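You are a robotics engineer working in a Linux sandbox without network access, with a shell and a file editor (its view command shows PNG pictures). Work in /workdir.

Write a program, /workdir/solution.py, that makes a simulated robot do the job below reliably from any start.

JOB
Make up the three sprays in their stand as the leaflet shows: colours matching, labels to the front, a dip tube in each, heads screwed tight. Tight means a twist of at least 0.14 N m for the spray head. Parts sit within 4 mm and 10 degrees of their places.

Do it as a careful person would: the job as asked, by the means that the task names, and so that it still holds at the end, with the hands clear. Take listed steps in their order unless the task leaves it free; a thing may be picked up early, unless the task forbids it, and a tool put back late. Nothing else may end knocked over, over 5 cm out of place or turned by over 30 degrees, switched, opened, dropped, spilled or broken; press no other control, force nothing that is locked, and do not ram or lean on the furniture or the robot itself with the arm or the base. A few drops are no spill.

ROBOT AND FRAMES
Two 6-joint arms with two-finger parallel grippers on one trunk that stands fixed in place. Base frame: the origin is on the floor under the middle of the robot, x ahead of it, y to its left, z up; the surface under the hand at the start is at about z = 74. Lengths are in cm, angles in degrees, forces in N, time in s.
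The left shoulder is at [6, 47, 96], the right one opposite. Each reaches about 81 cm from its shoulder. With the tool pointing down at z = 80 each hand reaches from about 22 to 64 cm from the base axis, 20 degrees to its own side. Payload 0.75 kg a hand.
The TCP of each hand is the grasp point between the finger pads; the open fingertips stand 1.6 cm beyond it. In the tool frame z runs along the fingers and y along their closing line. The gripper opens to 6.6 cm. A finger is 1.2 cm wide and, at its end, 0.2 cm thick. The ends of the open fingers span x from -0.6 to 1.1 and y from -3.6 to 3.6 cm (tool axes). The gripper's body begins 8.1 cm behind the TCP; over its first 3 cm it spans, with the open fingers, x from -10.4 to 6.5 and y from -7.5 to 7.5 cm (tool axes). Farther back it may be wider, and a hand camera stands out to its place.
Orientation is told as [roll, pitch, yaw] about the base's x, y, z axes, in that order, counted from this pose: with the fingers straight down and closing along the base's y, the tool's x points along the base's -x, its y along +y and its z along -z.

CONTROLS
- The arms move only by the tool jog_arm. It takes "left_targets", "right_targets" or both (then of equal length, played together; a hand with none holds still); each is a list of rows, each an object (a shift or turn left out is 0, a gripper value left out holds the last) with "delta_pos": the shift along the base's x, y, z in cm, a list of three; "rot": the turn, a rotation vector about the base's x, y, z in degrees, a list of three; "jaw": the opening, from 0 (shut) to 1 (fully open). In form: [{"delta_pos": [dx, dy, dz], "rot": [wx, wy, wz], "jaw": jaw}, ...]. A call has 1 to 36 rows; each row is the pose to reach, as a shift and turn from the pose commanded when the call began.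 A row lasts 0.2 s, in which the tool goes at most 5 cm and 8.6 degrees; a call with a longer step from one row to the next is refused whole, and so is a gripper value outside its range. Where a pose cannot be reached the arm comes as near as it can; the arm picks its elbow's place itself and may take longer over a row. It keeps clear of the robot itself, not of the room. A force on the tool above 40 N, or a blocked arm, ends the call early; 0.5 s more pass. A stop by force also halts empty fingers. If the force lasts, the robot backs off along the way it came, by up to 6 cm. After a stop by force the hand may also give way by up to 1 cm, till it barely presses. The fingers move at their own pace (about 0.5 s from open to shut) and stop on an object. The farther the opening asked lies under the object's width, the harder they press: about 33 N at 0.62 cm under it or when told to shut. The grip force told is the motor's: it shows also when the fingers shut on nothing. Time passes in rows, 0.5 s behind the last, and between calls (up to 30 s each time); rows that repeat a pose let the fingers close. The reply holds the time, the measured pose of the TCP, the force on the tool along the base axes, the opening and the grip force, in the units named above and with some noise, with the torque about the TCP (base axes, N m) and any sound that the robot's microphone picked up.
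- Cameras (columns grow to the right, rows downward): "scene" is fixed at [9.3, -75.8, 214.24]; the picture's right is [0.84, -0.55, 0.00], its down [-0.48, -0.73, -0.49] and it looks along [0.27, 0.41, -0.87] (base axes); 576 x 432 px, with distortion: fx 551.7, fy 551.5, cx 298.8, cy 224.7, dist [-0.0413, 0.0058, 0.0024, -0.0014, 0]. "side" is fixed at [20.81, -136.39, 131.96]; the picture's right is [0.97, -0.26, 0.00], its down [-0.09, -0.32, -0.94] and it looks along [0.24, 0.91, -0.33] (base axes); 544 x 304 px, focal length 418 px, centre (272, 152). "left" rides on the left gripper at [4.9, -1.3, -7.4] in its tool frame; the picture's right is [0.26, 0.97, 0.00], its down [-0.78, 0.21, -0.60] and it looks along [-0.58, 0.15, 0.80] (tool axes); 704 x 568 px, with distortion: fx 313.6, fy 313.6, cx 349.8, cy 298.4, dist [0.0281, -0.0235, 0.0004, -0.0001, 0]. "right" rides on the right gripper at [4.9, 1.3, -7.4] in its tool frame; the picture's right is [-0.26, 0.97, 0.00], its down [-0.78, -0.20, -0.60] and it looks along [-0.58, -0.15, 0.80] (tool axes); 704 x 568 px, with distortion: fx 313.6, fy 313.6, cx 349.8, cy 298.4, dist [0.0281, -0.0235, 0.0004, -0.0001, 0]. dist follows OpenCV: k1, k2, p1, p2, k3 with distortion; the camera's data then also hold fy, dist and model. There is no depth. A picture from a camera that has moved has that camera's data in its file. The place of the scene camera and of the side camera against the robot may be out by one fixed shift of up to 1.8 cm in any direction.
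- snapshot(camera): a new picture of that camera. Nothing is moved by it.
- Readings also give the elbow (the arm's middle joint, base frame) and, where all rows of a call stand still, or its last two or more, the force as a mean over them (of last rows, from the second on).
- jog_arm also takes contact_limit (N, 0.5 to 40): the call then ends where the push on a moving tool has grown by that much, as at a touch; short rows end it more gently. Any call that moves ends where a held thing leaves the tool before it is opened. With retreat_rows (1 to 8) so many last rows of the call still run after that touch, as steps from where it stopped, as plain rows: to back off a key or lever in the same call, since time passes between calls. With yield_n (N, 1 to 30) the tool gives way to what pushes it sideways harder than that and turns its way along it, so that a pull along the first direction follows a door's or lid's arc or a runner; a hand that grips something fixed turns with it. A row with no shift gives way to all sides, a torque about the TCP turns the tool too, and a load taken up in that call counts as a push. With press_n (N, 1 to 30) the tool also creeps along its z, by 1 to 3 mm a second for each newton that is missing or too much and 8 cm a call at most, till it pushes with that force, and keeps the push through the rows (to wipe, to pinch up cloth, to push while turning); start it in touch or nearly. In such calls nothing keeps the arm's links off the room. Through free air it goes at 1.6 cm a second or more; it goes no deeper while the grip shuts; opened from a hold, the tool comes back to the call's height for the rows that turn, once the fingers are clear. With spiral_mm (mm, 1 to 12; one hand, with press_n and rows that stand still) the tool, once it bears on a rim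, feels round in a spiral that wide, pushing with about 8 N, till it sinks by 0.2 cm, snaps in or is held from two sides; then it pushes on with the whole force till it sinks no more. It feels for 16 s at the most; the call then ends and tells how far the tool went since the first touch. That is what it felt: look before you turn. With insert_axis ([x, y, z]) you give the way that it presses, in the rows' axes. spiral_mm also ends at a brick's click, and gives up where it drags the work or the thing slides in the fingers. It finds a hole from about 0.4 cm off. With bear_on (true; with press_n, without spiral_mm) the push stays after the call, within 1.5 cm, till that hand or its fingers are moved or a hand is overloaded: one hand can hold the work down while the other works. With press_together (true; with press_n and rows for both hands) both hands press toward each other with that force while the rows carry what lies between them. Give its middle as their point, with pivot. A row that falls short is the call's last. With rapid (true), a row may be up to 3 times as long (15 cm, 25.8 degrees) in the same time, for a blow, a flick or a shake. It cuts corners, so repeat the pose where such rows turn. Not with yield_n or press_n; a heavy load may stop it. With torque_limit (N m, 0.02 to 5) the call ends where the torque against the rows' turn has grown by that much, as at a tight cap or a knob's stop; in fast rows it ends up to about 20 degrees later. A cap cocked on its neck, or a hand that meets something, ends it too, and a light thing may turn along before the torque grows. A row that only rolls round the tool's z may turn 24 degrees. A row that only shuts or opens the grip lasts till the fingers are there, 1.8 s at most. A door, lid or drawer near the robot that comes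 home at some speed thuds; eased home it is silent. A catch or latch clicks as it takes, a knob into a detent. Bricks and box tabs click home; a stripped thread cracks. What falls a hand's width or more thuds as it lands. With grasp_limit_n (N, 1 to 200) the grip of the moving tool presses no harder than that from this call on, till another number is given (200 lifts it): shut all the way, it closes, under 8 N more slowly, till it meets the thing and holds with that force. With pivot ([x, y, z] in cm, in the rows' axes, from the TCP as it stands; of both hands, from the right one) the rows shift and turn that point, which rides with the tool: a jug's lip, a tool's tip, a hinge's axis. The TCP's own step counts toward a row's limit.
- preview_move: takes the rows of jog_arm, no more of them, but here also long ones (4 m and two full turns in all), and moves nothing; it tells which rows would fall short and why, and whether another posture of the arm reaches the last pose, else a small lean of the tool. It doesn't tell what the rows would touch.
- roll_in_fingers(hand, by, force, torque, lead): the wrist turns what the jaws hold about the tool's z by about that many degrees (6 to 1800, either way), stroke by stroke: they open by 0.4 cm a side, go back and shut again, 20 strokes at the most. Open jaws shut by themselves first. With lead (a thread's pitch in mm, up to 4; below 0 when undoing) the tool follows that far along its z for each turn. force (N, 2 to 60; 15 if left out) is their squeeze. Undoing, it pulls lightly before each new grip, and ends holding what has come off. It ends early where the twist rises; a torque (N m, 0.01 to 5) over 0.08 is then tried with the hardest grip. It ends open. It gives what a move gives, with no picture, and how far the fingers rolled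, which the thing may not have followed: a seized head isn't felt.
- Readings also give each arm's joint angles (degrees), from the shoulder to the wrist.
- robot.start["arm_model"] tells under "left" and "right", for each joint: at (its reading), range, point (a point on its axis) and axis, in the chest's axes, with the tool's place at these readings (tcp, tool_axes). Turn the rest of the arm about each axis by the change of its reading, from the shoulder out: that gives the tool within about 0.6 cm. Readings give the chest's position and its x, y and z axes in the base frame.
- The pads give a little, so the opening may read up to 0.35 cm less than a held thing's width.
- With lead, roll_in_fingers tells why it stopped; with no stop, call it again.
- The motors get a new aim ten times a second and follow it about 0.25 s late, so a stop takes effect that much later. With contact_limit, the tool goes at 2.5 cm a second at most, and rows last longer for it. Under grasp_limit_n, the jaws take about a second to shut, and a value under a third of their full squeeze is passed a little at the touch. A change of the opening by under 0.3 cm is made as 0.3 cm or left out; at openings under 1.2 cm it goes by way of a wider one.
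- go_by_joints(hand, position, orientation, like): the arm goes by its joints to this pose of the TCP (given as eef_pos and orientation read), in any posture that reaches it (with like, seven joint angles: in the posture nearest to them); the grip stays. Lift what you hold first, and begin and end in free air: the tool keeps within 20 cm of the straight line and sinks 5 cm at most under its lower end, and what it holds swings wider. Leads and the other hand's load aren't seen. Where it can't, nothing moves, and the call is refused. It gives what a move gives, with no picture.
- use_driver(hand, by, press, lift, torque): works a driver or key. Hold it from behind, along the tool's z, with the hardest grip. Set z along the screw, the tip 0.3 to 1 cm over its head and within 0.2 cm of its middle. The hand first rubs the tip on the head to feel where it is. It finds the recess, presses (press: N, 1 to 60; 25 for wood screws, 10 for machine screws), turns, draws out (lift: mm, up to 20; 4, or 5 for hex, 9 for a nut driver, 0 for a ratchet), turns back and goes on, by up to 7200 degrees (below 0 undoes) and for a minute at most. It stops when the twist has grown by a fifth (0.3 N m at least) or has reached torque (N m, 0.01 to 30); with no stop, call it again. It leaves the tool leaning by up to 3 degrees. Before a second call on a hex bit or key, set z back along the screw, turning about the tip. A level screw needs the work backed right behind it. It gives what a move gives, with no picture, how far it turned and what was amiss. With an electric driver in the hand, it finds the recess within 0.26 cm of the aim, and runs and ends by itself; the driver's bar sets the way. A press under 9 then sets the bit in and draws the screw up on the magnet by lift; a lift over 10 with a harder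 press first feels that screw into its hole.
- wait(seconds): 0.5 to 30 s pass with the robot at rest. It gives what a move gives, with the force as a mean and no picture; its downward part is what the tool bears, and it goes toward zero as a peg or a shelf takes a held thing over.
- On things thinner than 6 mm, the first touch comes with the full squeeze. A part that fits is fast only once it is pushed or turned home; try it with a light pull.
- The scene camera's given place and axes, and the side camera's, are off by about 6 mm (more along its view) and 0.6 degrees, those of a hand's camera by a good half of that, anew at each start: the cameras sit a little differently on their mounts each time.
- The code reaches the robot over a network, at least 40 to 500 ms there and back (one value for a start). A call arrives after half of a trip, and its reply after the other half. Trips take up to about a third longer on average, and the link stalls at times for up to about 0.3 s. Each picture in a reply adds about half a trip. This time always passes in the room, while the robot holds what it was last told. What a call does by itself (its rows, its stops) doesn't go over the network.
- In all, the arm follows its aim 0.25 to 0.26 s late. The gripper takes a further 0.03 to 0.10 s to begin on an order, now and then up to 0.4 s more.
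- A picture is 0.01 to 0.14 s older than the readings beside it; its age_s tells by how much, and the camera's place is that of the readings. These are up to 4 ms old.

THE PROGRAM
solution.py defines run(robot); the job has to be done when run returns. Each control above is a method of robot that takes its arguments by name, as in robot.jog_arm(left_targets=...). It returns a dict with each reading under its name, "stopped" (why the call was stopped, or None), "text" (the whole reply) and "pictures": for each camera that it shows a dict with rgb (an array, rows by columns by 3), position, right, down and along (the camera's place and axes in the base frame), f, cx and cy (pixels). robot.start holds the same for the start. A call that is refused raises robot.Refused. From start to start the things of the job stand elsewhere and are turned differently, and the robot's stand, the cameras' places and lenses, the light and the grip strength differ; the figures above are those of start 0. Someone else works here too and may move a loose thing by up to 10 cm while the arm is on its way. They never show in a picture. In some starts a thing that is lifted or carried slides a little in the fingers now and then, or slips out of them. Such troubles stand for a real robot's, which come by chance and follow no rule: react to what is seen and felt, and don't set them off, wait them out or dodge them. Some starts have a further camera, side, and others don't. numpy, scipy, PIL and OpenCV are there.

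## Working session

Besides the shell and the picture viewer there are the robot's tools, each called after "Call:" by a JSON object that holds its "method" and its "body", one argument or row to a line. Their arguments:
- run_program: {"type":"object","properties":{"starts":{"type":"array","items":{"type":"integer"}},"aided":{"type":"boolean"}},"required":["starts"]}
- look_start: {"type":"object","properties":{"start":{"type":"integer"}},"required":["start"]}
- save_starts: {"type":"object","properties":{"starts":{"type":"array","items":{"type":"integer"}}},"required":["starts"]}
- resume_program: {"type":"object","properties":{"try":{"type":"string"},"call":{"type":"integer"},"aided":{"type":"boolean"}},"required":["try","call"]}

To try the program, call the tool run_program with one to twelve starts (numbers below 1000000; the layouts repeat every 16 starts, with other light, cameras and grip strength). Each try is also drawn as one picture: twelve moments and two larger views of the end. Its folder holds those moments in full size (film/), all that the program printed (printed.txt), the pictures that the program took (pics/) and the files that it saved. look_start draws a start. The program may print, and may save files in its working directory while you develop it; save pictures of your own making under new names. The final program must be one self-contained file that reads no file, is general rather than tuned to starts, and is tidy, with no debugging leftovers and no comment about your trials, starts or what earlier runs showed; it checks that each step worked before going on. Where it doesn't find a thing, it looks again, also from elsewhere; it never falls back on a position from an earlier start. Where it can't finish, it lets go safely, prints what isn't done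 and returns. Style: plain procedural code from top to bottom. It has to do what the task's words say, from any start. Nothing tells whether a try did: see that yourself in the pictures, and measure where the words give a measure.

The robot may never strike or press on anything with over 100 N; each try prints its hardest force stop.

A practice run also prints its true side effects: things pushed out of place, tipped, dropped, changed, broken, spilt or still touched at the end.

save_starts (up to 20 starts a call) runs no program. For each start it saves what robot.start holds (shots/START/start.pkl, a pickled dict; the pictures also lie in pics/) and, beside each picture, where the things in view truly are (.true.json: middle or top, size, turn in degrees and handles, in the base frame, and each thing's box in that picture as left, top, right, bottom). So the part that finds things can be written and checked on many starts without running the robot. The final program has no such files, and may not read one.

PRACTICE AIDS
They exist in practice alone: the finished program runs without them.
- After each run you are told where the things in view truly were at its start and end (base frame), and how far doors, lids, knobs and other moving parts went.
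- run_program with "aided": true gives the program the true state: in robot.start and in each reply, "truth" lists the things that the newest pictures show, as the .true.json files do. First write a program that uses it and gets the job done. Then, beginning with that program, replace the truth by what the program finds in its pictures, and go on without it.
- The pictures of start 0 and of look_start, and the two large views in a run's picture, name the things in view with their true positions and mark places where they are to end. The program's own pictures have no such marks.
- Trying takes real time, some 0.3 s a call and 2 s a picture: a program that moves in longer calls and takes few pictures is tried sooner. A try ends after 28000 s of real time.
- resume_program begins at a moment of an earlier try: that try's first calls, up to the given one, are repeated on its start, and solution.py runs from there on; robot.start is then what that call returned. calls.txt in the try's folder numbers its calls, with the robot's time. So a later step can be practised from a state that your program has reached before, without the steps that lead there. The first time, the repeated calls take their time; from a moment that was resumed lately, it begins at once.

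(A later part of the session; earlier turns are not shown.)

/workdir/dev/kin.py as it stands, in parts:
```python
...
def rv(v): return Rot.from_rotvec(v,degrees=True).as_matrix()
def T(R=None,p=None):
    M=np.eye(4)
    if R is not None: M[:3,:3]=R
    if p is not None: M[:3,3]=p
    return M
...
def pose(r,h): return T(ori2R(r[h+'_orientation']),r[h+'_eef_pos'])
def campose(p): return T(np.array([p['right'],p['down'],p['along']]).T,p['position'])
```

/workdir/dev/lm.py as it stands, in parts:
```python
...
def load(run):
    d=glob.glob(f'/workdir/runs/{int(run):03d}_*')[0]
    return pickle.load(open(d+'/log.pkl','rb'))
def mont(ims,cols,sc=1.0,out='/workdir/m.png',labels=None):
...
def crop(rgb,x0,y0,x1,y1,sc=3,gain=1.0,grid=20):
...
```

```bash
cd /workdir; grep -v "^left_\|^right\|^chest\|^time_s" runs/006_start0/printed.txt | sed -e 's/ F \[.*gap/ gap/' | cut -c1-200 | sed -n 1,62p; python3 dev/lm.py 6 5 0.45 0-24
```

```text
move l t 2.2 p [ 33.68  40.09 104.5 ] o [0.4 0.1 0. ] lag [-0.32  0.09  0.5 ] dq [ 0.3 -0.5 -0.5 -0.4  1.2  0.3] gap 6.6 0.1 stop None
move r t 4.1 p [ 39.95 -37.88  95.03] o [ -0.4   0.  -33.3] lag [-0.05  0.12  0.03] dq [ 0.4  0.3 -0.4 -0.3  0.4 -0.2] gap 6.6 0.0 stop None
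{'name': 'spray head', 'centre': [42.1, -39.0, 79.7], 'size': [8.7, 3.4, 7.0], 'yaw': -34.0, 'tilt': 0, 'foot_top_z': [76.2, 83.2]}
move r t 8.3 p [ 43.01 -39.57  87.75] o [  0.3  -0.8 -33.9] lag [-0.08  0.1   0.75] dq [ 0.3 -1.2  0.2 -0.3  0.3  0.3] gap 6.6 0.0 stop None
  corr e=[ 0.08 -0.1  -0.75] w=[ 0.2   0.83 -0.1 ] r t 9.2 p [ 43.01 -39.76  86.86] o [ -0.1   0.  -33.8] lag [-0.17  0.01  0.61] dq [ 0.3 -1.2  0.5 -0.4  0.1  0.2] gap 6.6 0.1 stop None
  corr e=[0.08 0.09 0.14] w=[ 0.08 -0.06 -0.2 ] r t 10.1 p [ 42.97 -39.72  86.77] o [  0.    0.3 -34. ] lag [-0.29 -0.04  0.38] dq [ 0.1 -1.   0.7 -0.2 -0.2 -0.1] gap 6.6 0.1 stop None
move r t 11.4 p [ 43.27 -39.68  82.34] o [  0.2   0.1 -34.2] lag [0.01 0.   0.75] dq [ 0.1 -1.2  0.3 -0.3  0.3  0.1] gap 6.6 0.0 stop None
grip r t 14.9 p [ 43.18 -39.79  82.12] o [  0.2   0.  -34.1] lag [-0.08 -0.11  0.53] dq [ 0.  -1.2  0.7 -0.4 -0.3  0. ] gap 2.2 18.9 stop None
move r t 16.7 p [ 42.56 -39.73  86.58] o [ -1.1   1.9 -34.1] lag [-0.7  -0.05 -1.01] dq [ 0.   0.9  1.1  0.2 -0.5 -0.3] gap 2.2 19.4 stop None
move r t 18.2 p [ 42.88 -39.62  96.52] o [ -1.1   1.9 -33.9] lag [-0.38  0.06 -1.07] dq [ 0.1  0.9  1.   0.2 -0.6 -0.4] gap 2.2 19.3 stop None
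move r t 20.9 p [29.96 -4.5  96.98] o [ 0.  -0.3 -0.2] lag [-0.04 -0.5  -0.02] dq [-0.1 -1.1  1.8 -0.2 -1.  -0. ] gap 2.2 19.2 stop None
move l t 23.6 p [ 25.78  20.41 104.2 ] o [  0.4   0.1 -64.4] lag [-0.22  0.41  0.2 ] dq [ 0.1 -0.7  0.5 -0.4  0.3  0.7] gap 6.6 0.0 stop None
[ 62.76  13.13 107.19   5.03  17.46  -6.45] [[-0.31  0.91  0.28 29.33]
 [ 0.67  0.42 -0.61  0.52]
 [-0.67  0.   -0.74 93.92]
 [ 0.    0.    0.    1.  ]]
move l t 25.5 p [29.31  0.75 94.31] o [  0.6 -42.  -64.9] lag [-0.02  0.23  0.39] dq [ 0.2 -0.5 -0.1 -3.1  0.9  3.3] gap 6.6 0.0 stop None
move r t 27.4 p [29.92 -4.34 96.79] o [ 0.1  0.2 29.2] lag [-0.08 -0.34 -0.21] dq [-0.1 -0.5  1.3  0.2 -0.7  0.6] gap 2.2 19.4 stop None
move r t 29.4 p [29.91 -4.31 96.75] o [ 0.7  0.4 59.8] lag [-0.09 -0.31 -0.25] dq [-0.3 -0.3  0.9  0.7 -0.4 -0.2] gap 2.2 19.0 stop None
move r t 31.3 p [30.08 -4.36 96.99] o [ 1.1  0.  88.2] lag [ 0.08 -0.36 -0.01] dq [-0.6 -0.2  0.3  0.9  0.2  1. ] gap 2.2 19.1 stop None
move r t 33.2 p [30.67 -4.15 96.67] o [  1.2  -0.4 111.6] lag [ 0.67 -0.15 -0.33] dq [-1.1  1.2 -1.4  1.   0.8  7.1] gap 2.2 18.8 stop None
move r t 34.6 p [30.67 -4.08 96.53] o [  1.4  -0.4 115. ] lag [ 0.67 -0.08 -0.47] dq [-1.2  1.5 -1.5  1.1  0.9 33.7] gap 2.2 19.1 stop stopped in row 3 (right hand): the arm was blocked (hand on the o
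stops so far: 1
stopped in row 3 (right hand): the arm was blocked (hand on the other arm); the commanded pose is now the measured one
move r t 36.6 p [30.83 -3.86 96.59] o [  1.   -1.3 130.8] lag [ 0.83  0.14 -0.41] dq [-1.3  1.8 -2.2  1.5  0.9 52.7] gap 2.2 19.0 stop stopped in row 5 (right hand): the arm was blocked (hand on the o
stops so far: 2
stopped in row 5 (right hand): the arm was blocked (hand on the other arm); the commanded pose is now the measured one
move r t 40.2 p [30.75 -3.9  95.77] o [-1.1  0.2 35.3] lag [ 0.75  0.1  -1.23] dq [-0.3  1.9 -0.7 -0.9 -0.6 54.4] gap 2.2 19.1 stop None
move r t 43.2 p [30.47 -4.27 96.88] o [ -1.8  -2.6 -53.3] lag [ 0.47 -0.27 -0.12] dq [ 0.1  2.3 -3.5 -1.6  3.8 53.5] gap 2.2 19.0 stop None
move r t 44.9 p [29.65 -4.08 96.81] o [ -2.   -3.4 -81.1] lag [-0.35 -0.08 -0.19] dq [ 0.5  2.7 -4.1 -0.5  5.1 51.6] gap 2.29 22.2 stop None
move r t 46.9 p [29.3  -3.97 96.63] o [  -1.4   -4.2 -106.1] lag [-0.7   0.03 -0.37] dq [ 0.6  3.  -4.1  0.5  5.4 46.7] gap 2.82 20.7 stop None
move r t 49.2 p [29.06 -3.87 96.56] o [  -1.8   -4.5 -111.7] lag [-0.94  0.13 -0.44] dq [ 0.5  3.  -4.1  1.3  5.5 22.3] gap 2.7 19.0 stop None
move r t 51.2 p [29.58 -4.2  96.56] o [ -2.5  -4.1 -80.8] lag [-0.42 -0.2  -0.44] dq [  0.5   3.1  -4.1  -0.5   5.6 111.4] gap 2.23 18.0 stop None
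move r t 52.0 p [29.59 -4.2  96.56] o [ -2.5  -4.1 -80.8] lag [-0.41  1.8  -3.44] dq [  1.8  31.4 -50.6  -1.4  68.9 143.4] gap 2.23 17.6 stop None
move r t 54.0 p [29.48 -5.94 96.01] o [ 15.9  18.7 -57.9] lag [-0.52  2.06 -3.99] dq [  12.     8.9  -32.5 -108.6    6.7  250. ] gap 2.23 17.6 stop None
move r t 57.9 p [ 29.5  -17.49  97.31] o [ -34.   -31.4 -125.2] lag [-0.5   2.51 -2.69] dq [ -9.7  26.7 -21.9  26.5  31.9 126.5] gap 2.23 17.4 stop None
move l t 60.0 p [ 24.06  18.65 104.03] o [  0.3   0.3 -50. ] lag [-1.94 -1.35  0.03] dq [ 4.2  0.3 -0.4 -0.3  0.4 -5.8] gap 6.6 0.0 stop None
move r t 62.2 p [ 41.93 -37.11  84.4 ] o [ -34.5  -32.6 -159.1] lag [-1.16  2.56 -2.6 ] dq [ -8.2  25.7 -24.9  23.8  39.2 120.6] gap 2.23 17.6 stop None
  corr e=[ 1.16 -2.56  2.6 ] w=[ 34.72 -46.53 126.5 ] r t 66.7 p [ 43.44 -39.7   85.95] o [ -1.9   2.7 -33.6] lag [-0.82  2.53 -3.65] dq [ 23.2  -8.    7.7 -39.8 -23.9 173.2] gap 2.23 17.7 stop None
  corr e=[-0.35  0.03  1.05] w=[ 0.08 -3.3  -0.44] r t 67.7 p [ 43.17 -39.79  86.97] o [  0.5   0.2 -33.8] lag [-0.74  2.41 -3.68] dq [ 23.4  -8.2   8.  -40.7 -25.  175.6] gap 2.23 17.7 stop None
move r t 69.4 p [ 43.37 -39.8   83.93] o [  1.8  -1.3 -33.9] lag [-0.54  2.4  -2.32] dq [ 23.4 -10.6   9.2 -41.8 -27.7 180.2] gap 2.23 18.1 stop None
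grip r t 70.5 p [ 43.3  -39.72  83.75] o [  1.8  -1.  -33.9] lag [-0.61  2.48 -2.5 ] dq [ 23.4 -10.3   9.2 -41.4 -27.7 180. ] gap 6.57 0.0 stop None
move r t 71.8 p [ 42.97 -39.76  94.21] o [  0.3   0.5 -34.1] lag [-0.94  2.44 -4.04] dq [ 23.5  -8.    7.5 -40.1 -21.3 167.7] gap 6.57 0.0 stop None
move r t 75.9 p [ 42.17 -13.19  85.25] o [ -31.8  -24.1 -117.8] lag [ 0.17 -0.19 -2.75] dq [ -7.7  35.3 -53.   21.8  50.8 122.9] gap 6.57 0.0 stop stopped in row 15 (right hand): the force on the tool
stops so far: 3, the hardest at 40 N
stopped in row 15 (right hand): the force on the tool passed its limit at 40 N (the readings are from after the stop); the commanded pose is now the measured one
{'name': 'spray stand', 'centre': [45.6, -13.0, 76.1], 'size': [31.6, 8.0, 4.2], 'yaw': -88.0, 'tilt': 0, 'foot_top_z': [74.0, 78.2]}
move r t 79.7 p [ 43.11 -12.77  86.5 ] o [ -30.   -20.5 -117.6] lag [-2.49  0.23  3.5 ] dq [ -5.   26.1 -50.   21.3  53.5 216.5] gap 6.57 0.1 stop None
  corr e=[ 2.49 -0.23 -3.5 ] w=[ -43.84  -17.02 -138.86] r t 80.9 p [ 42.37 -13.45  83.83] o [ -27.7  -27.2 -130.4] lag [-5.72 -0.22  4.33] dq None gap 6.57 0.0 stop None
  corr e=[ 3.23  0.45 -0.83] w=[ -42.86  -20.22 -124.94] r t 81.8 p [ 42.25 -13.56  83.67] o [ -27.6  -27.7 -131.1] lag [-9.07 -0.78  5.  ] dq None gap 6.57 0.0 stop None
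move r t 83.6 p [ 42.63 -13.31  80.97] o [ -26.9  -25.3 -131.7] lag [-8.69 -0.53  7.3 ] dq None gap 6.57 0.0 stop None
grip r t 85.2 p [ 42.46 -13.41  80.26] o [ -27.1  -25.9 -131.5] lag [-8.86 -0.63  6.59] dq None gap 0.0 25.5 stop None
stops so far: 3, the hardest at 40 N
move r t 88.3 p [ 42.   -13.72  82.24] o [ -27.8  -28.  -131. ] lag [-9.32 -0.94  4.57] dq None gap 0.0 25.7 stop None
move r t 89.7 p [ 42.03 -13.64  82.72] o [ -27.2  -27.6 -132.3] lag [6.03 0.36 1.72] dq [-13.1  31.6 -55.9  21.9  55.5 179.4] gap 0.0 26.1 stop None
move r t 91.2 p [ 42.32 -13.45  81.6 ] o [ -26.8  -25.7 -132.8] lag [6.32 0.55 3.6 ] dq [-13.2  28.  -54.9  21.7  56.3 178.2] gap 0.0 26.3 stop None
grip r t 92.5 p [ 42.37 -13.5   81.55] o [ -26.7  -25.6 -132.7] lag [6.37 0.5  3.55] dq [-13.2  28.1 -54.9  21.5  56.3 178. ] gap 6.57 0.1 stop None
move r t 93.6 p [ 41.84 -13.84  83.25] o [ -27.4  -27.8 -132.3] lag [  5.84   0.16 -12.75] dq [-13.2  42.4 -42.7  22.   31.8 179.4] gap 6.57 0.0 stop None
move l t 95.8 p [40.56 25.92 98.14] o [  0.7   0.7 -10.4] lag [-2.44 -1.08  0.14] dq [ 3.1 -2.3  3.  -0.3  0.3 -7.2] gap 6.6 0.0 stop None
{'name': 'dip tube', 'centre': [45.9, 26.6, 82.0], 'size': [2.4, 2.4, 14.4], 'yaw': 92.0, 'tilt': 1, 'foot_top_z': [74.8, 89.2]}
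move l t 99.8 p [43.43 25.6  93.08] o [ 0.6  0.8 -9.9] lag [-2.47 -1.    0.08] dq [ 2.8 -2.4  3.6 -0.3 -0.2 -7.1] gap 6.6 0.1 stop None
  corr e=[ 2.47  1.   -0.08] w=[-0.67 -0.75  9.9 ] l t 100.9 p [46.05 26.52 92.95] o [ 0.1 -0.5 -0.4] lag [-2.32 -1.08  0.03] dq [ 2.7 -2.6  4.1 -0.5 -0.9 -7.6] gap 6.6 0.0 stop None
```

View /workdir/m.png

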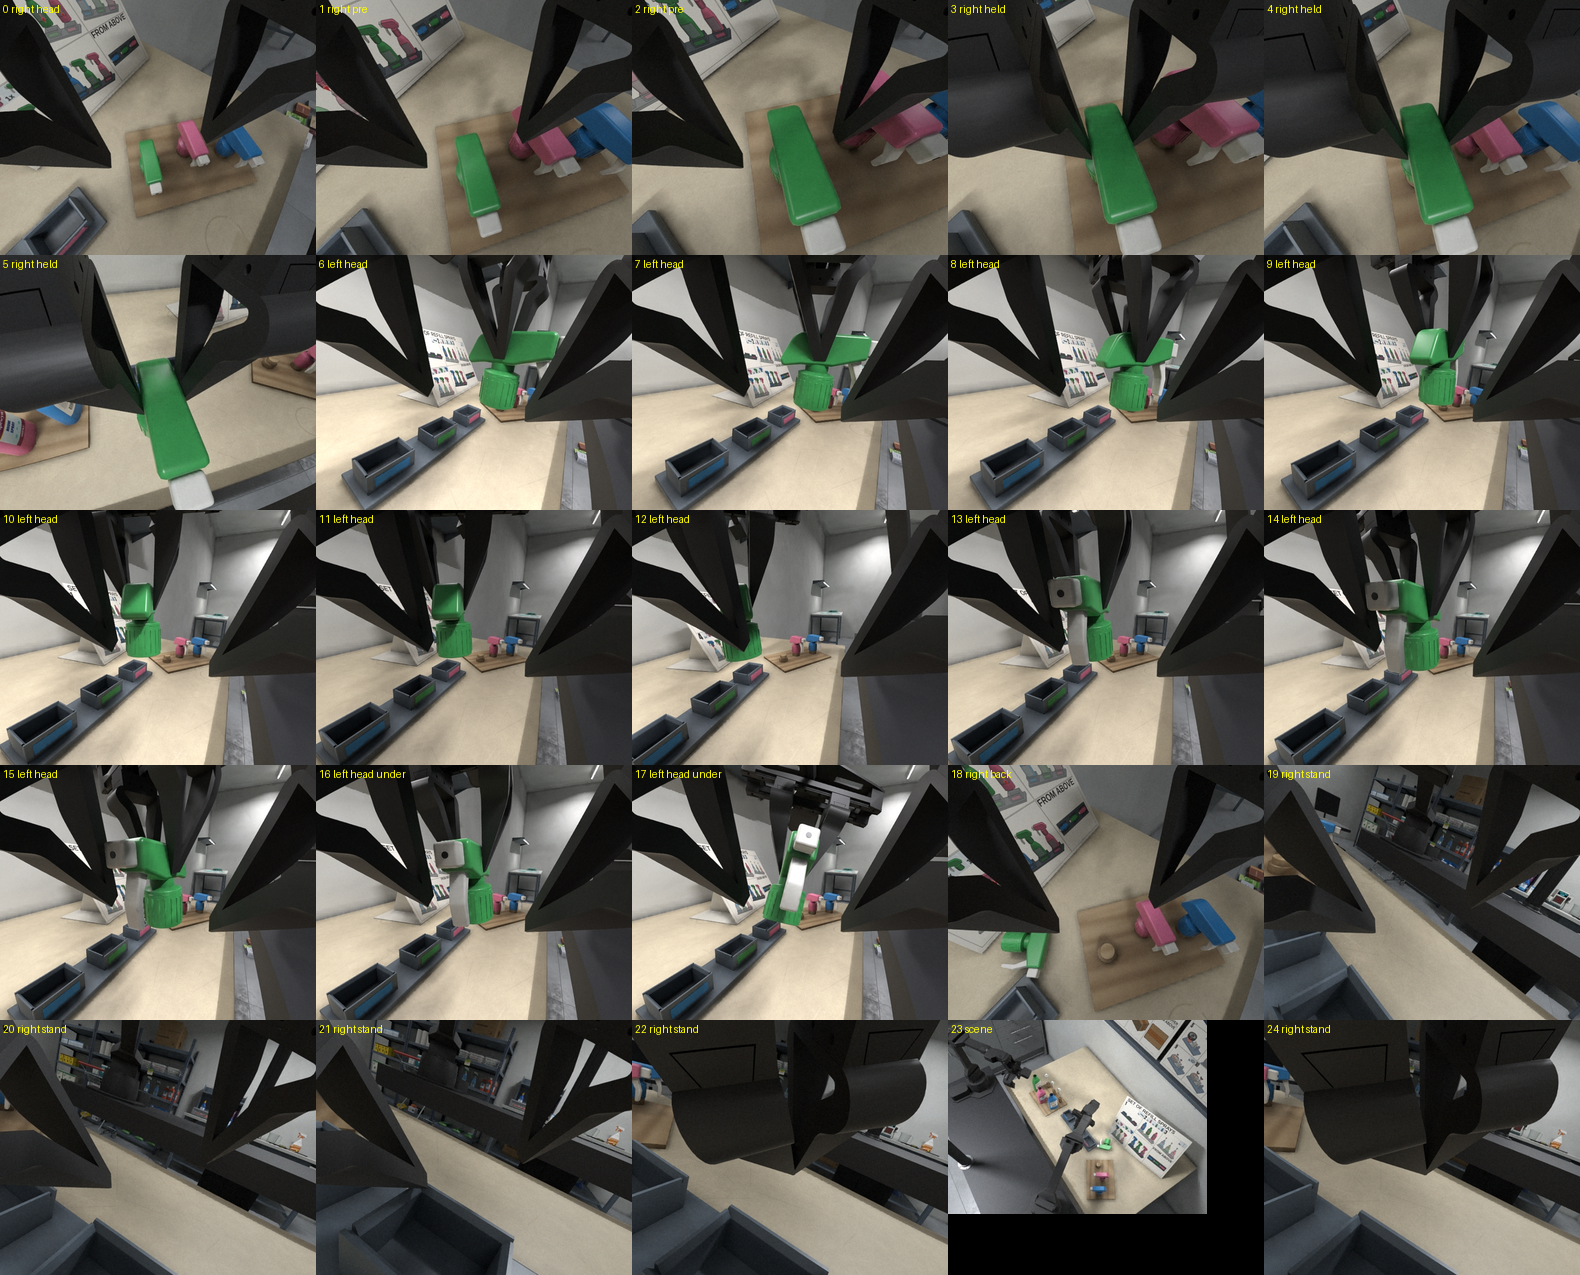

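```bash
cd /workdir; python3 - <<'EOF'
import sys; sys.path.insert(0,'dev')
from lm import *
L=load(6)
mont([crop(L[i]['pic']['rgb'],*b,3,1.4).rotate(180) for i,b in ((7,(130,200,390,420)),(10,(260,200,520,420)),(14,(260,200,520,420)),(17,(230,210,490,430)))],2)
EOF
```

```text
(no output)
```

View /workdir/m.png

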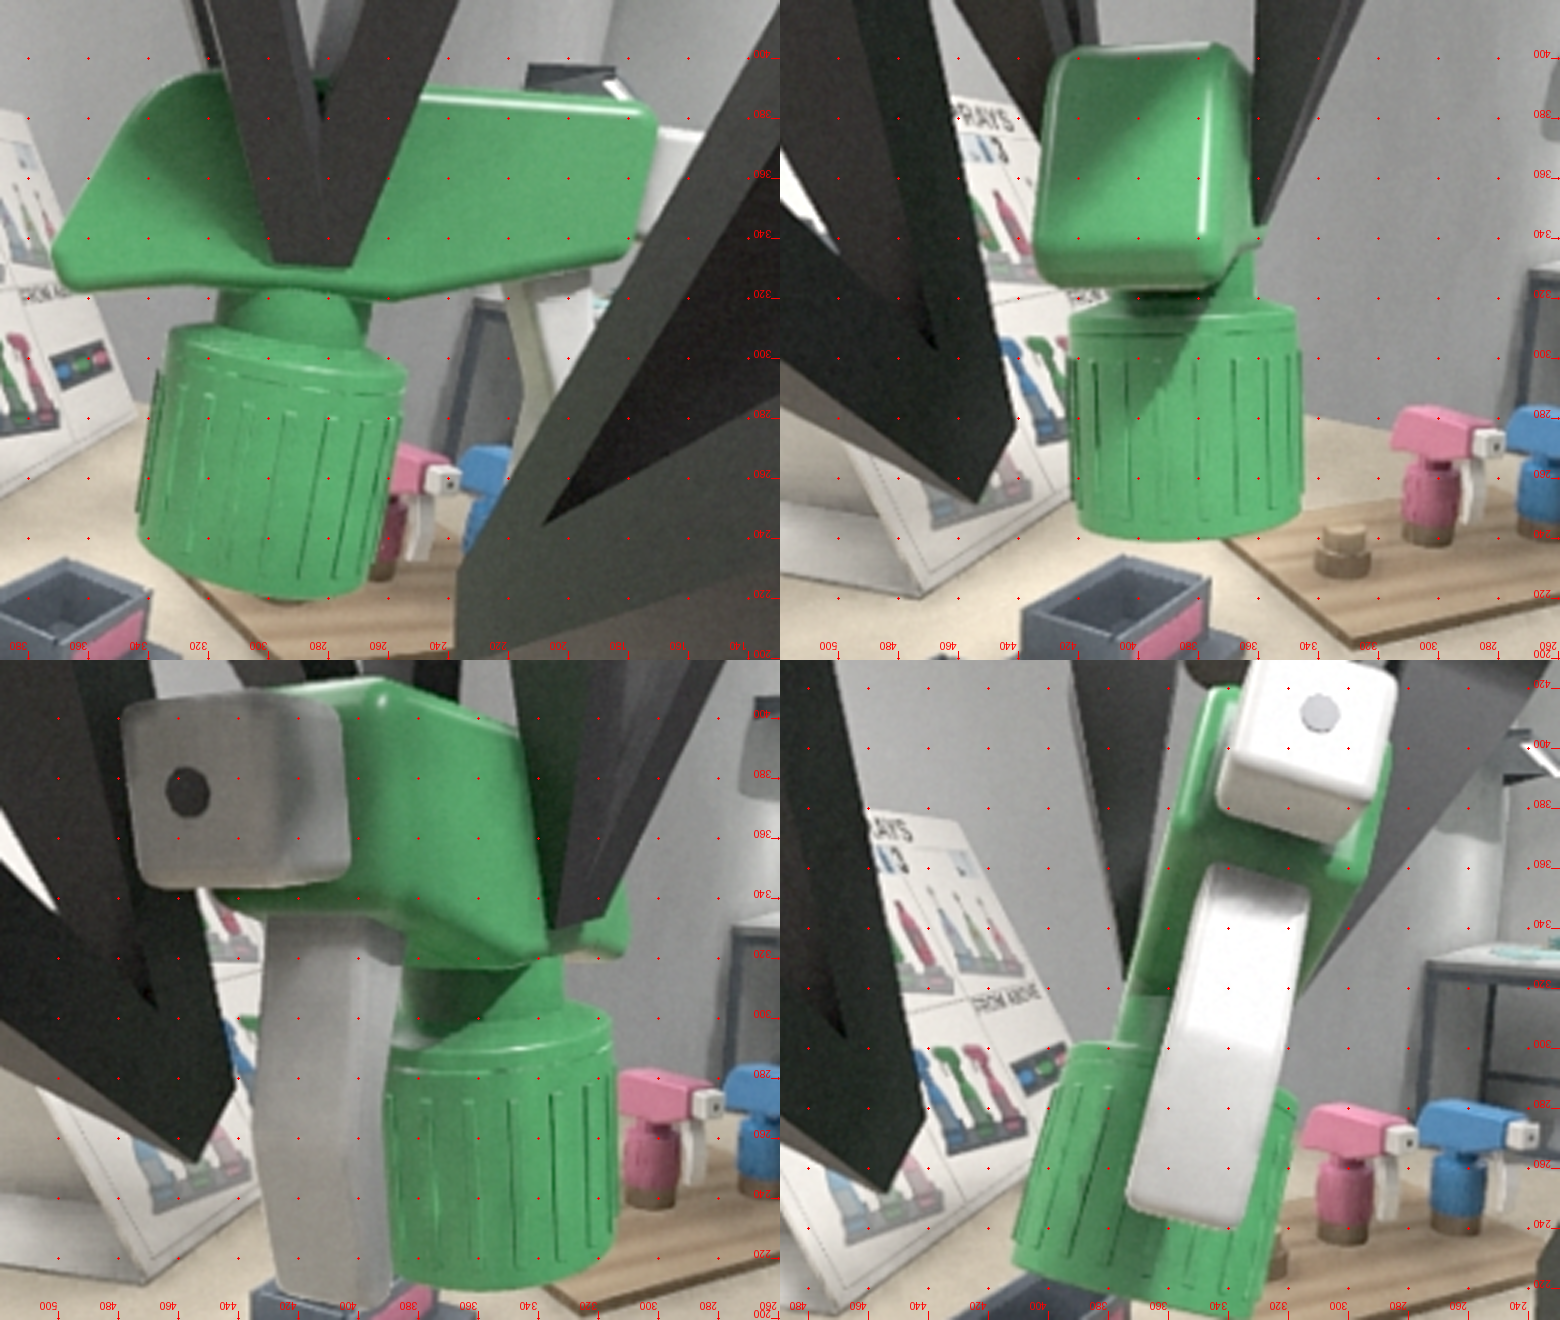

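```bash
cd /workdir; python3 - <<'EOF'
import sys,pickle; sys.path.insert(0,'dev')
from lm import *
import cv2
L=load(5); L6=load(6)
def und(p):
    K=np.array([[p['f'],0,p['cx']],[0,p.get('fy',p['f']),p['cy']],[0,0,1]])
    return cv2.undistort(p['rgb'],K,np.array(p['dist']))
ims=[und(pickle.load(open(f'shots/{s}/start.pkl','rb'))['pictures']['right']).astype(float) for s in range(32)]
m=np.mean(ims,0).astype(np.uint8)
mont([crop(m,0,160,704,568,2,1.5),crop(und(L6[5]['pic']),0,160,704,568,2,1.7)],1,0.9)
print(L6[5]['read']['right_finger_gap'])
EOF
```

```text
2.2
```

View /workdir/m.png

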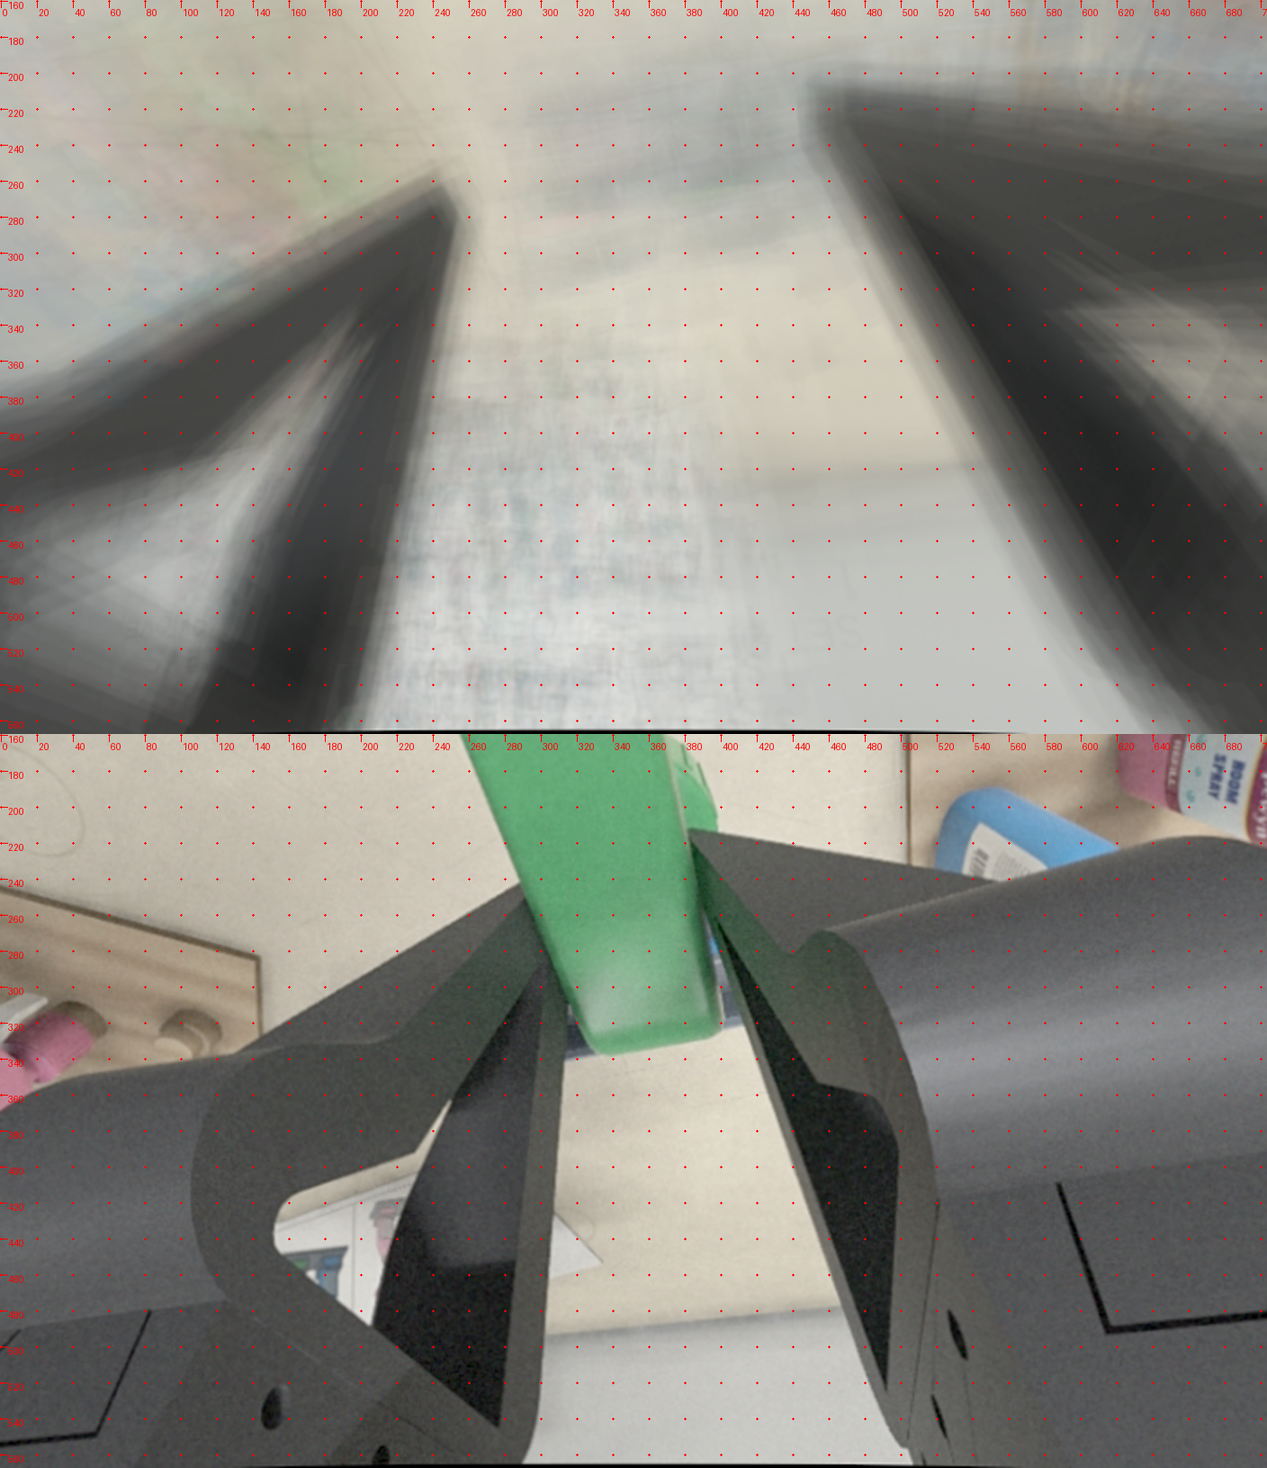

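```bash
cd /workdir; python3 - <<'EOF'
import sys,pickle; sys.path.insert(0,'dev')
from kin import *
from lm import *
import cv2
np.set_printoptions(precision=2,suppress=True,linewidth=200)
# nominal camera in tool, averaged
for h in('left','right'):
    Cs=[]
    for s in range(32):
        d=pickle.load(open(f'shots/{s}/start.pkl','rb')); Cs.append(np.linalg.inv(pose(d,h))@campose(d['pictures'][h]))
    C=np.mean(Cs,0); print(h,C.round(4).tolist(),np.std(Cs,0)[:3,3])
def bp(uv,y):
    d=C[:3,:3]@[(uv[0]-349.8)/313.6,(uv[1]-298.4)/313.6,1]; return C[:3,3]+d*(y-C[1,3])/d[1]
print('-y',[bp(p,-3.3) for p in[(241,260),(255,282),(196,568),(0,395)]])
print('+y',[bp(p,3.3) for p in[(455,206),(455,240),(650,568),(704,228)]])
# colour statistics: table colour per camera
for s in range(0,32,2):
    d=pickle.load(open(f'shots/{s}/start.pkl','rb')); o=[]
    for c in('right','scene'):
        a=d['pictures'][c]['rgb'].reshape(-1,3).astype(float); 
        m=(a[:,0]>a[:,2]*1.03)&(a.sum(1)>350)&(a[:,0]<a[:,2]*1.45)&(a[:,1]>a[:,0]*.9)
        t=np.median(a[m],0); o+=[t,t/t[1]]
    print(s,*o)
EOF
```

```text
left [[0.256, -0.7757, -0.5768, 4.838], [0.9667, 0.2054, 0.1529, -1.3034], [-0.0001, -0.5968, 0.8024, -7.3955], [0.0, 0.0, 0.0, 1.0]] [0.01 0.01 0.02]
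right [[-0.256, -0.7756, -0.577, 4.9057], [0.9667, -0.2055, -0.1526, 1.2479], [-0.0002, -0.5968, 0.8024, -7.408], [0.0, 0.0, 0.0, 1.0]] [0.02 0.02 0.02]
-y [array([ 1.04, -3.3 ,  1.19]), array([ 0.1 , -3.3 ,  1.33]), array([-1.42, -3.3 , -5.77]), array([ 3.04, -3.3 , -5.23])]
+y [array([1.07, 3.3 , 1.24]), array([-0.16,  3.3 ,  1.52]), array([-0.22,  3.3 , -6.41]), array([ 3.46,  3.3 , -5.46])]
0 [171. 164. 149.] [1.04 1.   0.91] [197. 191. 172.] [1.03 1.   0.9 ]
2 [198. 189. 166.] [1.05 1.   0.88] [191. 186. 164.] [1.03 1.   0.88]
4 [207. 208. 190.] [1.   1.   0.91] [203. 199. 180.] [1.02 1.   0.9 ]
6 [220. 219. 195.] [1.   1.   0.89] [182. 181. 160.] [1.01 1.   0.88]
8 [218. 207. 177.] [1.05 1.   0.86] [172. 162. 142.] [1.06 1.   0.88]
10 [195. 188. 167.] [1.04 1.   0.89] [189. 185. 169.] [1.02 1.   0.91]
12 [208. 210. 190.] [0.99 1.   0.9 ] [168. 166. 149.] [1.01 1.   0.9 ]
14 [233. 224. 202.] [1.04 1.   0.9 ] [232. 226. 203.] [1.03 1.   0.9 ]
16 [187. 173. 153.] [1.08 1.   0.88] [180. 177. 148.] [1.02 1.   0.84]
18 [185. 182. 163.] [1.02 1.   0.9 ] [166. 164. 149.] [1.01 1.   0.91]
20 [235. 229. 195.] [1.03 1.   0.85] [199. 186. 156.] [1.07 1.   0.84]
22 [173. 167. 149.] [1.04 1.   0.89] [179. 182. 163.] [0.98 1.   0.9 ]
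24 [173. 163. 142.] [1.06 1.   0.87] [172. 171. 149.] [1.01 1.   0.87]
26 [191. 182. 163.] [1.05 1.   0.9 ] [185. 182. 163.] [1.02 1.   0.9 ]
28 [198. 186. 163.] [1.06 1.   0.88] [170. 162. 144.] [1.05 1.   0.89]
30 [184. 176. 154.] [1.05 1.   0.88] [157. 154. 144.] [1.02 1.   0.94]
```

```bash
cd /workdir; cat > dev/vis0.py <<'EOF'
import numpy as np, cv2
from scipy.spatial import ConvexHull
from scipy.ndimage import map_coordinates
from kin import *
def ring(rx,ry,z,power=2.,n=32):
    a=np.arange(n)*2*np.pi/n; c,s=np.cos(a),np.sin(a)
    return np.c_[rx*np.sign(c)*abs(c)**(2/power),ry*np.sign(s)*abs(s)**(2/power),np.full(n,z)]
def box(xs,ys,zs): return np.array([[x,y,z] for x in xs for y in ys for z in zs],float)
def part(V,kind): return dict(V=np.asarray(V,float),kind=kind)
def planes(p):
    if 'H' not in p: p['H']=np.unique(ConvexHull(p['V']).equations.round(5),axis=0)
    return p['H']
def smooth(x,a,b): return np.clip((x-a)/(b-a),0,1)
def mkview(p):
    K=np.array([[p['f'],0,p['cx']],[0,p.get('fy',p['f']),p['cy']],[0,0,1]])
    rgb=p['rgb']
    if 'dist' in p:
        mx,my=cv2.initUndistortRectifyMap(K,np.array(p['dist']),None,K,rgb.shape[1::-1],cv2.CV_32FC1)
        rgb=cv2.remap(rgb,mx,my,cv2.INTER_CUBIC,borderMode=cv2.BORDER_REPLICATE)
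    return dict(K=K,rgb=rgb,img=cv2.GaussianBlur(rgb.astype(np.float32),(0,0),0.7),C=campose(p))
def colour(kind,c):
    r,g,b=c[...,0],c[...,1],c[...,2]; top=c.max(-1)+12
    if kind=='green': lin=g-(r+b)/2; return smooth((g-np.maximum(r,b*1.03))/top,.06,.2),lin
    if kind=='blue': lin=b-r; return smooth(lin/top,.33,.5)*smooth((b-g)/top,.03,.12),lin
    if kind=='pink': lin=(r+b)/2-g; return smooth((r-g)/top,.12,.25)*smooth((b-g)/top,-.02,.05),lin
    if kind=='grey': return smooth((b-r)/top,-.02,.05)*smooth(r,165,135),-r
    if kind=='white': return smooth(abs(b-r)/top,.12,.07)*smooth(abs(g-r)/top,.12,.07)*smooth(g,70,110),b-.7*r
    if kind=='black': return smooth(top,115,85)*smooth(np.ptp(c,axis=-1),30,15),-g
def proj(v,X):
    return X[:,:2]/X[:,2:]*v['K'][[0,1],[0,1]]+v['K'][:2,2]
def hull(v,p,M):
    X=p['V']@M[:3,:3].T+M[:3,3]; keep=np.flatnonzero(X[:,2]>.8)
    if len(keep)<3: return None
    uv=proj(v,X[keep]); i=cv2.convexHull(uv.astype(np.float32),returnPoints=False,clockwise=False)[:,0]
    return (keep[i],uv[i]) if len(i)>2 else None
def depth_in(poly,uv):
    e=np.roll(poly,-1,0)-poly; n=np.c_[e[:,1],-e[:,0]]/(np.linalg.norm(e,axis=1)[:,None]+1e-9)
    return -(uv@n.T-(n*poly).sum(1)).max(1)
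def entry(p,M,D):
    H=planes(p); n=H[:,:3]@M[:3,:3].T; d=H[:,3]-n@M[:3,3]
    s=D@n.T
    with np.errstate(divide='ignore',invalid='ignore'): t=-d/s
    return np.where(s<-1e-9,t,-np.inf).max(1)
def outline(v,parts,M,others=(),gap=4.,margin=3.):
    """samples of the visible outline: part index, vertex pair, share, uv, normal"""
    H,W=v['rgb'].shape[:2]
    hs=[hull(v,p,M) for p in parts]; rows=[]
    for k,h in enumerate(hs):
        if h is None or parts[k]['kind'] is None: continue
        i,uv=h; e=np.roll(uv,-1,0)-uv; l=np.linalg.norm(e,axis=1)+1e-9; c=np.r_[0,np.cumsum(l)]
        s=np.arange(gap/2,c[-1],gap); j=np.searchsorted(c,s)-1; t=(s-c[j])/l[j]
        a,b=i[j],np.roll(i,-1)[j]; z=parts[k]['V']@M[2,:3]+M[2,3]
        p=uv[j]+t[:,None]*e[j]; t=t*z[a]/(t*z[a]+(1-t)*z[b])
        rows.append(np.c_[np.full(len(s),k),a,b,t,p,e[j,1]/l[j],-e[j,0]/l[j],parts[k]['V'][a]*(1-t[:,None])+parts[k]['V'][b]*t[:,None]])
    if not rows: return np.zeros((0,11))
    S=np.vstack(rows); S=S[(S[:,4]>5)&(S[:,4]<W-6)&(S[:,5]>5)&(S[:,5]<H-6)]
    X=S[:,8:]@M[:3,:3].T+M[:3,3]; D=X/X[:,2:]; ok=np.ones(len(S),bool); kinds=np.array([parts[int(k)]['kind'] for k in S[:,0]])
    for k,(p,N,h) in enumerate([(p,M,h) for p,h in zip(parts,hs)]+[(p,N,hull(v,p,N)) for ps,N in others for p in ps]):
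        if h is None: continue
        own=k<len(parts)
        near=(depth_in(h[1],S[:,4:6]+(1.5*S[:,6:8] if own else 0))>(0 if own else -margin))&(S[:,0]!=k)&ok
        if near.any():
            ok[near]=(entry(p,N,D[near])>X[near,2]-(.05 if own else -.3))&(kinds[near]!=p['kind'])
    return S[ok]
def edges(v,parts,S,reach):
    ks=np.arange(-reach-4,reach+5.); uv=S[:,None,4:6]+ks[None,:,None]*S[:,None,6:8]
    off=np.zeros(len(S)); wt=np.zeros(len(S))
    if not len(S): return off,wt
    c=cv2.remap(v['img'],uv[...,0].astype(np.float32),uv[...,1].astype(np.float32),cv2.INTER_LINEAR,borderMode=cv2.BORDER_REPLICATE)
    kinds=np.array([parts[int(k)]['kind'] for k in S[:,0]])
    for kind in set(kinds):
        m=kinds==kind; p,lin=colour(kind,c[m]); n=len(ks); i=np.arange(4,n-4)
        step=(p[:,i-2]+p[:,i-3]+p[:,i-4]-p[:,i+2]-p[:,i+3]-p[:,i+4])/3
        g=lin[:,:-2]-lin[:,2:]; g=np.pad(g,((0,0),(1,1)))
        peak=(g[:,i]>=g[:,i-1])&(g[:,i]>=g[:,i+1])
        score=smooth(step,.2,.6)*smooth(g[:,i],3,25)*peak*(1-.4*(ks[i]/reach)**2)*(1+.002*g[:,i])
        b=i[score.argmax(1)]; r=np.arange(len(b)); g0,g1,g2=g[r,b-1],g[r,b],g[r,b+1]
        off[m]=ks[b]+.5*(g2-g0)/np.maximum(2*g1-g0-g2,1e-6)*(score.max(1)>0); wt[m]=np.minimum(score.max(1),1)
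    return off,wt
def jac(v,S,M):
    """pixels along the normal per (degrees about, cm along) the model's own axes"""
    X=S[:,8:]@M[:3,:3].T+M[:3,3]; f=v['K'][0,0]/X[:,2:]
    g=np.c_[S[:,6:8],-(S[:,6:8]*X[:,:2]).sum(1)/X[:,2]]*f@M[:3,:3]
    return np.c_[np.cross(S[:,8:],g)*np.pi/180,g]
def nudge(d): return T(rv(d[:3]),d[3:])
def diff(A,B):
    D=np.linalg.inv(A)@B; return np.r_[Rot.from_matrix(D[:3,:3]).as_rotvec(degrees=True),D[:3,3]]
def fit(v,parts,M0,sig,others=(),reaches=(24,16,12,8,6,4,3,3),M=None,gap=4.):
    M=M0.copy() if M is None else M; P=np.diag(1/np.array(sig,float)**2)
    for reach in reaches:
        S=outline(v,parts,M,others,gap,margin=3+reach/3); off,wt=edges(v,parts,S,reach); J=jac(v,S,M)
        d=np.zeros(6); e=diff(M0,M); sc=max(.8,reach/3)
        for it in range(5):
            w=wt/(1+((off-J@d)/(sc*(2 if it==0 else 1)))**2)**(1 if it<2 else 2)/sc**2*.25
            A=J.T@(J*w[:,None])+P; d=np.linalg.solve(A,J.T@(w*off)-P@e)
        M=M@nudge(d)
    res=off-J@d; good=(wt>.2)&(abs(res)<1.5)
    return dict(M=M,n=len(S),good=good.sum(),share=good.sum()/max(len(S),1),rms=np.sqrt((res[good]**2).mean()) if good.any() else 9,info=A,S=S,off=off,wt=wt,res=res)
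def draw(v,fs,sc=1,gain=1.0):
    im=cv2.resize((255*(v['rgb']/255.)**(1/gain)).astype(np.uint8),None,fx=sc,fy=sc,interpolation=cv2.INTER_CUBIC)
    for f in fs:
        for s,r,w,o in zip(f['S'],f['res'],f['wt'],f['off']):
            p=(s[4:6]+s[6:8]*(o-r)+.5)*sc-.5
            cv2.circle(im,(int(round(p[0])),int(round(p[1]))),1 if sc>1 else 0,(255,255,0) if w>.2 and abs(r)<1.5 else (255,0,0),-1)
    return im
def calib(model,x0,obs,sigx,iters=8,reach=4,verbose=True):
    """joint fit of shape x and one pose per view. obs: dicts v,M,others,(sig),(args)"""
    x=np.array(x0,float); n=len(x)
    for it in range(iters):
        A=np.diag(1/np.array(sigx,float)**2); b=A@(np.array(x0)-x); back=[]; tot=[]
        for o in obs:
            ps=model(x,*o.get('args',())); M=o['M']; v=o['v']
            f=fit(v,ps,o.get('M0',M),o.get('sig',[30,30,30,10,10,10]),o.get('others',()),(max(3,reach-it),)*2,M=M); o['M']=M=f['M']; o['fit']=f
            S=outline(v,ps,M,o.get('others',())); off,wt=edges(v,ps,S,max(3,reach-it)); J=jac(v,S,M)
            sc=max(1,(reach-it)/3); w=wt/(1+(off/sc)**2)**2*.25
            K=np.zeros((len(S),n)); k=S[:,0].astype(int); a=S[:,1].astype(int); c=S[:,2].astype(int); t=S[:,3:4]
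            base=np.cumsum([0]+[len(p['V']) for p in ps])[k]; V0=np.vstack([p['V'] for p in ps])
            for j in range(n):
                y=x.copy(); y[j]+=1e-3; dV=(np.vstack([p['V'] for p in model(y,*o.get('args',()))])-V0)/1e-3
                K[:,j]=((dV[base+a]*(1-t)+dV[base+c]*t)*J[:,3:]).sum(1)
            P=np.diag(1/np.array(o.get('sig',[30,30,30,10,10,10]),float)**2); e=diff(o.get('M0',M),M)
            U=np.linalg.inv(J.T@(J*w[:,None])+P); Wm=J.T@(K*w[:,None]); g=J.T@(w*off)-P@e
            A=A+K.T@(K*w[:,None])-Wm.T@U@Wm; b=b+K.T@(w*off)-Wm.T@U@g; back.append((U,Wm,g)); tot.append((f['n'],f['good'],f['rms']))
        dx=np.linalg.solve(A,b); x+=dx
        for o,(U,Wm,g) in zip(obs,back): o['M']=o['M']@nudge(U@(g-Wm@dx))
        tot=np.array(tot)
        if verbose and it in(0,iters//2,iters-1): print(it,'share %.3f rms %.3f'%(tot[:,1].sum()/tot[:,0].sum(),tot[:,2].mean()),x.round(3).tolist())
    print('sd',np.sqrt(np.diag(np.linalg.inv(A))).round(3).tolist())
    return x
CAM={'left':np.array([[0.256, -0.7757, -0.5768, 4.838], [0.9667, 0.2054, 0.1529, -1.3034], [-0.0001, -0.5968, 0.8024, -7.3955], [0.0, 0.0, 0.0, 1.0]]),
 'right':np.array([[-0.256, -0.7756, -0.577, 4.9057], [0.9667, -0.2055, -0.1526, 1.2479], [-0.0002, -0.5968, 0.8024, -7.408], [0.0, 0.0, 0.0, 1.0]])}
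for c in CAM.values(): c[:3,:3]=Rot.from_matrix(c[:3,:3]).as_matrix()
inv=np.linalg.inv
EOF
cat > dev/calfinger.py <<'EOF'
import sys,pickle; sys.path.insert(0,'dev')
from vis0 import *
from lm import *
np.set_printoptions(precision=2,suppress=True,linewidth=200)
def model(x,gap):
    xa,xb,zt,y0,t,cx,cy,dx,dy=x
    ps=[]
    for s in(-1,1):
        V=np.array([[xa,y0,zt],[xb,y0,zt],[xa,y0+t,zt],[xb,y0+t,zt],[cx,cy,-4],[dx,dy,-3.],[cx,cy+1.5,-4],[dx,cy,-3.]])
        V[:,1]=s*(V[:,1]+gap/2); ps.append(part(V,'black'))
    return ps
obs=[]
x0=[1.05,-.1,1.45,0,.15,-1.4,.2,2.2,1.2]
for s in range(32):
    d=pickle.load(open(f'shots/{s}/start.pkl','rb'))
    for h in('left','right'):
        v=mkview(d['pictures'][h]); M0=inv(CAM[h]); sig=[.35,.35,.35,.2,.2,.2]
        f=fit(v,model(x0,6.6),M0,sig,reaches=(30,24,16,12,8))
        obs.append(dict(v=v,M=f['M'],M0=M0,sig=sig,args=(6.6,),h=h))
x=calib(model,x0,obs,[1,1,1,.001,.05,1,1,1,1],iters=12,reach=10)
for h in('left','right'):
    D=np.array([diff(o['M0'],o['M']) for o in obs if o['h']==h and o['fit']['share']>.5]); print(h,len(D),D.mean(0),D.std(0))
mont([draw(o['v'],[o['fit']],1,1.4)[150:] for o in obs[:6]],2)
EOF
python3 dev/calfinger.py
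```

```text
0 share 0.446 rms 0.701 [0.855, -0.176, 1.492, -0.0, 0.15, -1.843, 0.387, 1.952, 1.467]
6 share 0.556 rms 0.229 [0.836, -0.164, 1.483, -0.0, 0.15, -2.0, 0.475, 1.825, 1.82]
11 share 0.561 rms 0.200 [0.834, -0.164, 1.496, -0.0, 0.156, -2.022, 0.486, 1.801, 1.912]
sd [0.026, 0.025, 0.014, 0.001, 0.018, 0.032, 0.011, 0.028, 0.03]
left 26 [-0.02  0.02  0.08 -0.07 -0.08  0.09] [0.16 0.16 0.21 0.31 0.2  0.37]
right 30 [ 0.11 -0.01 -0.05  0.03  0.    0.07] [0.12 0.16 0.17 0.28 0.21 0.3 ]
```

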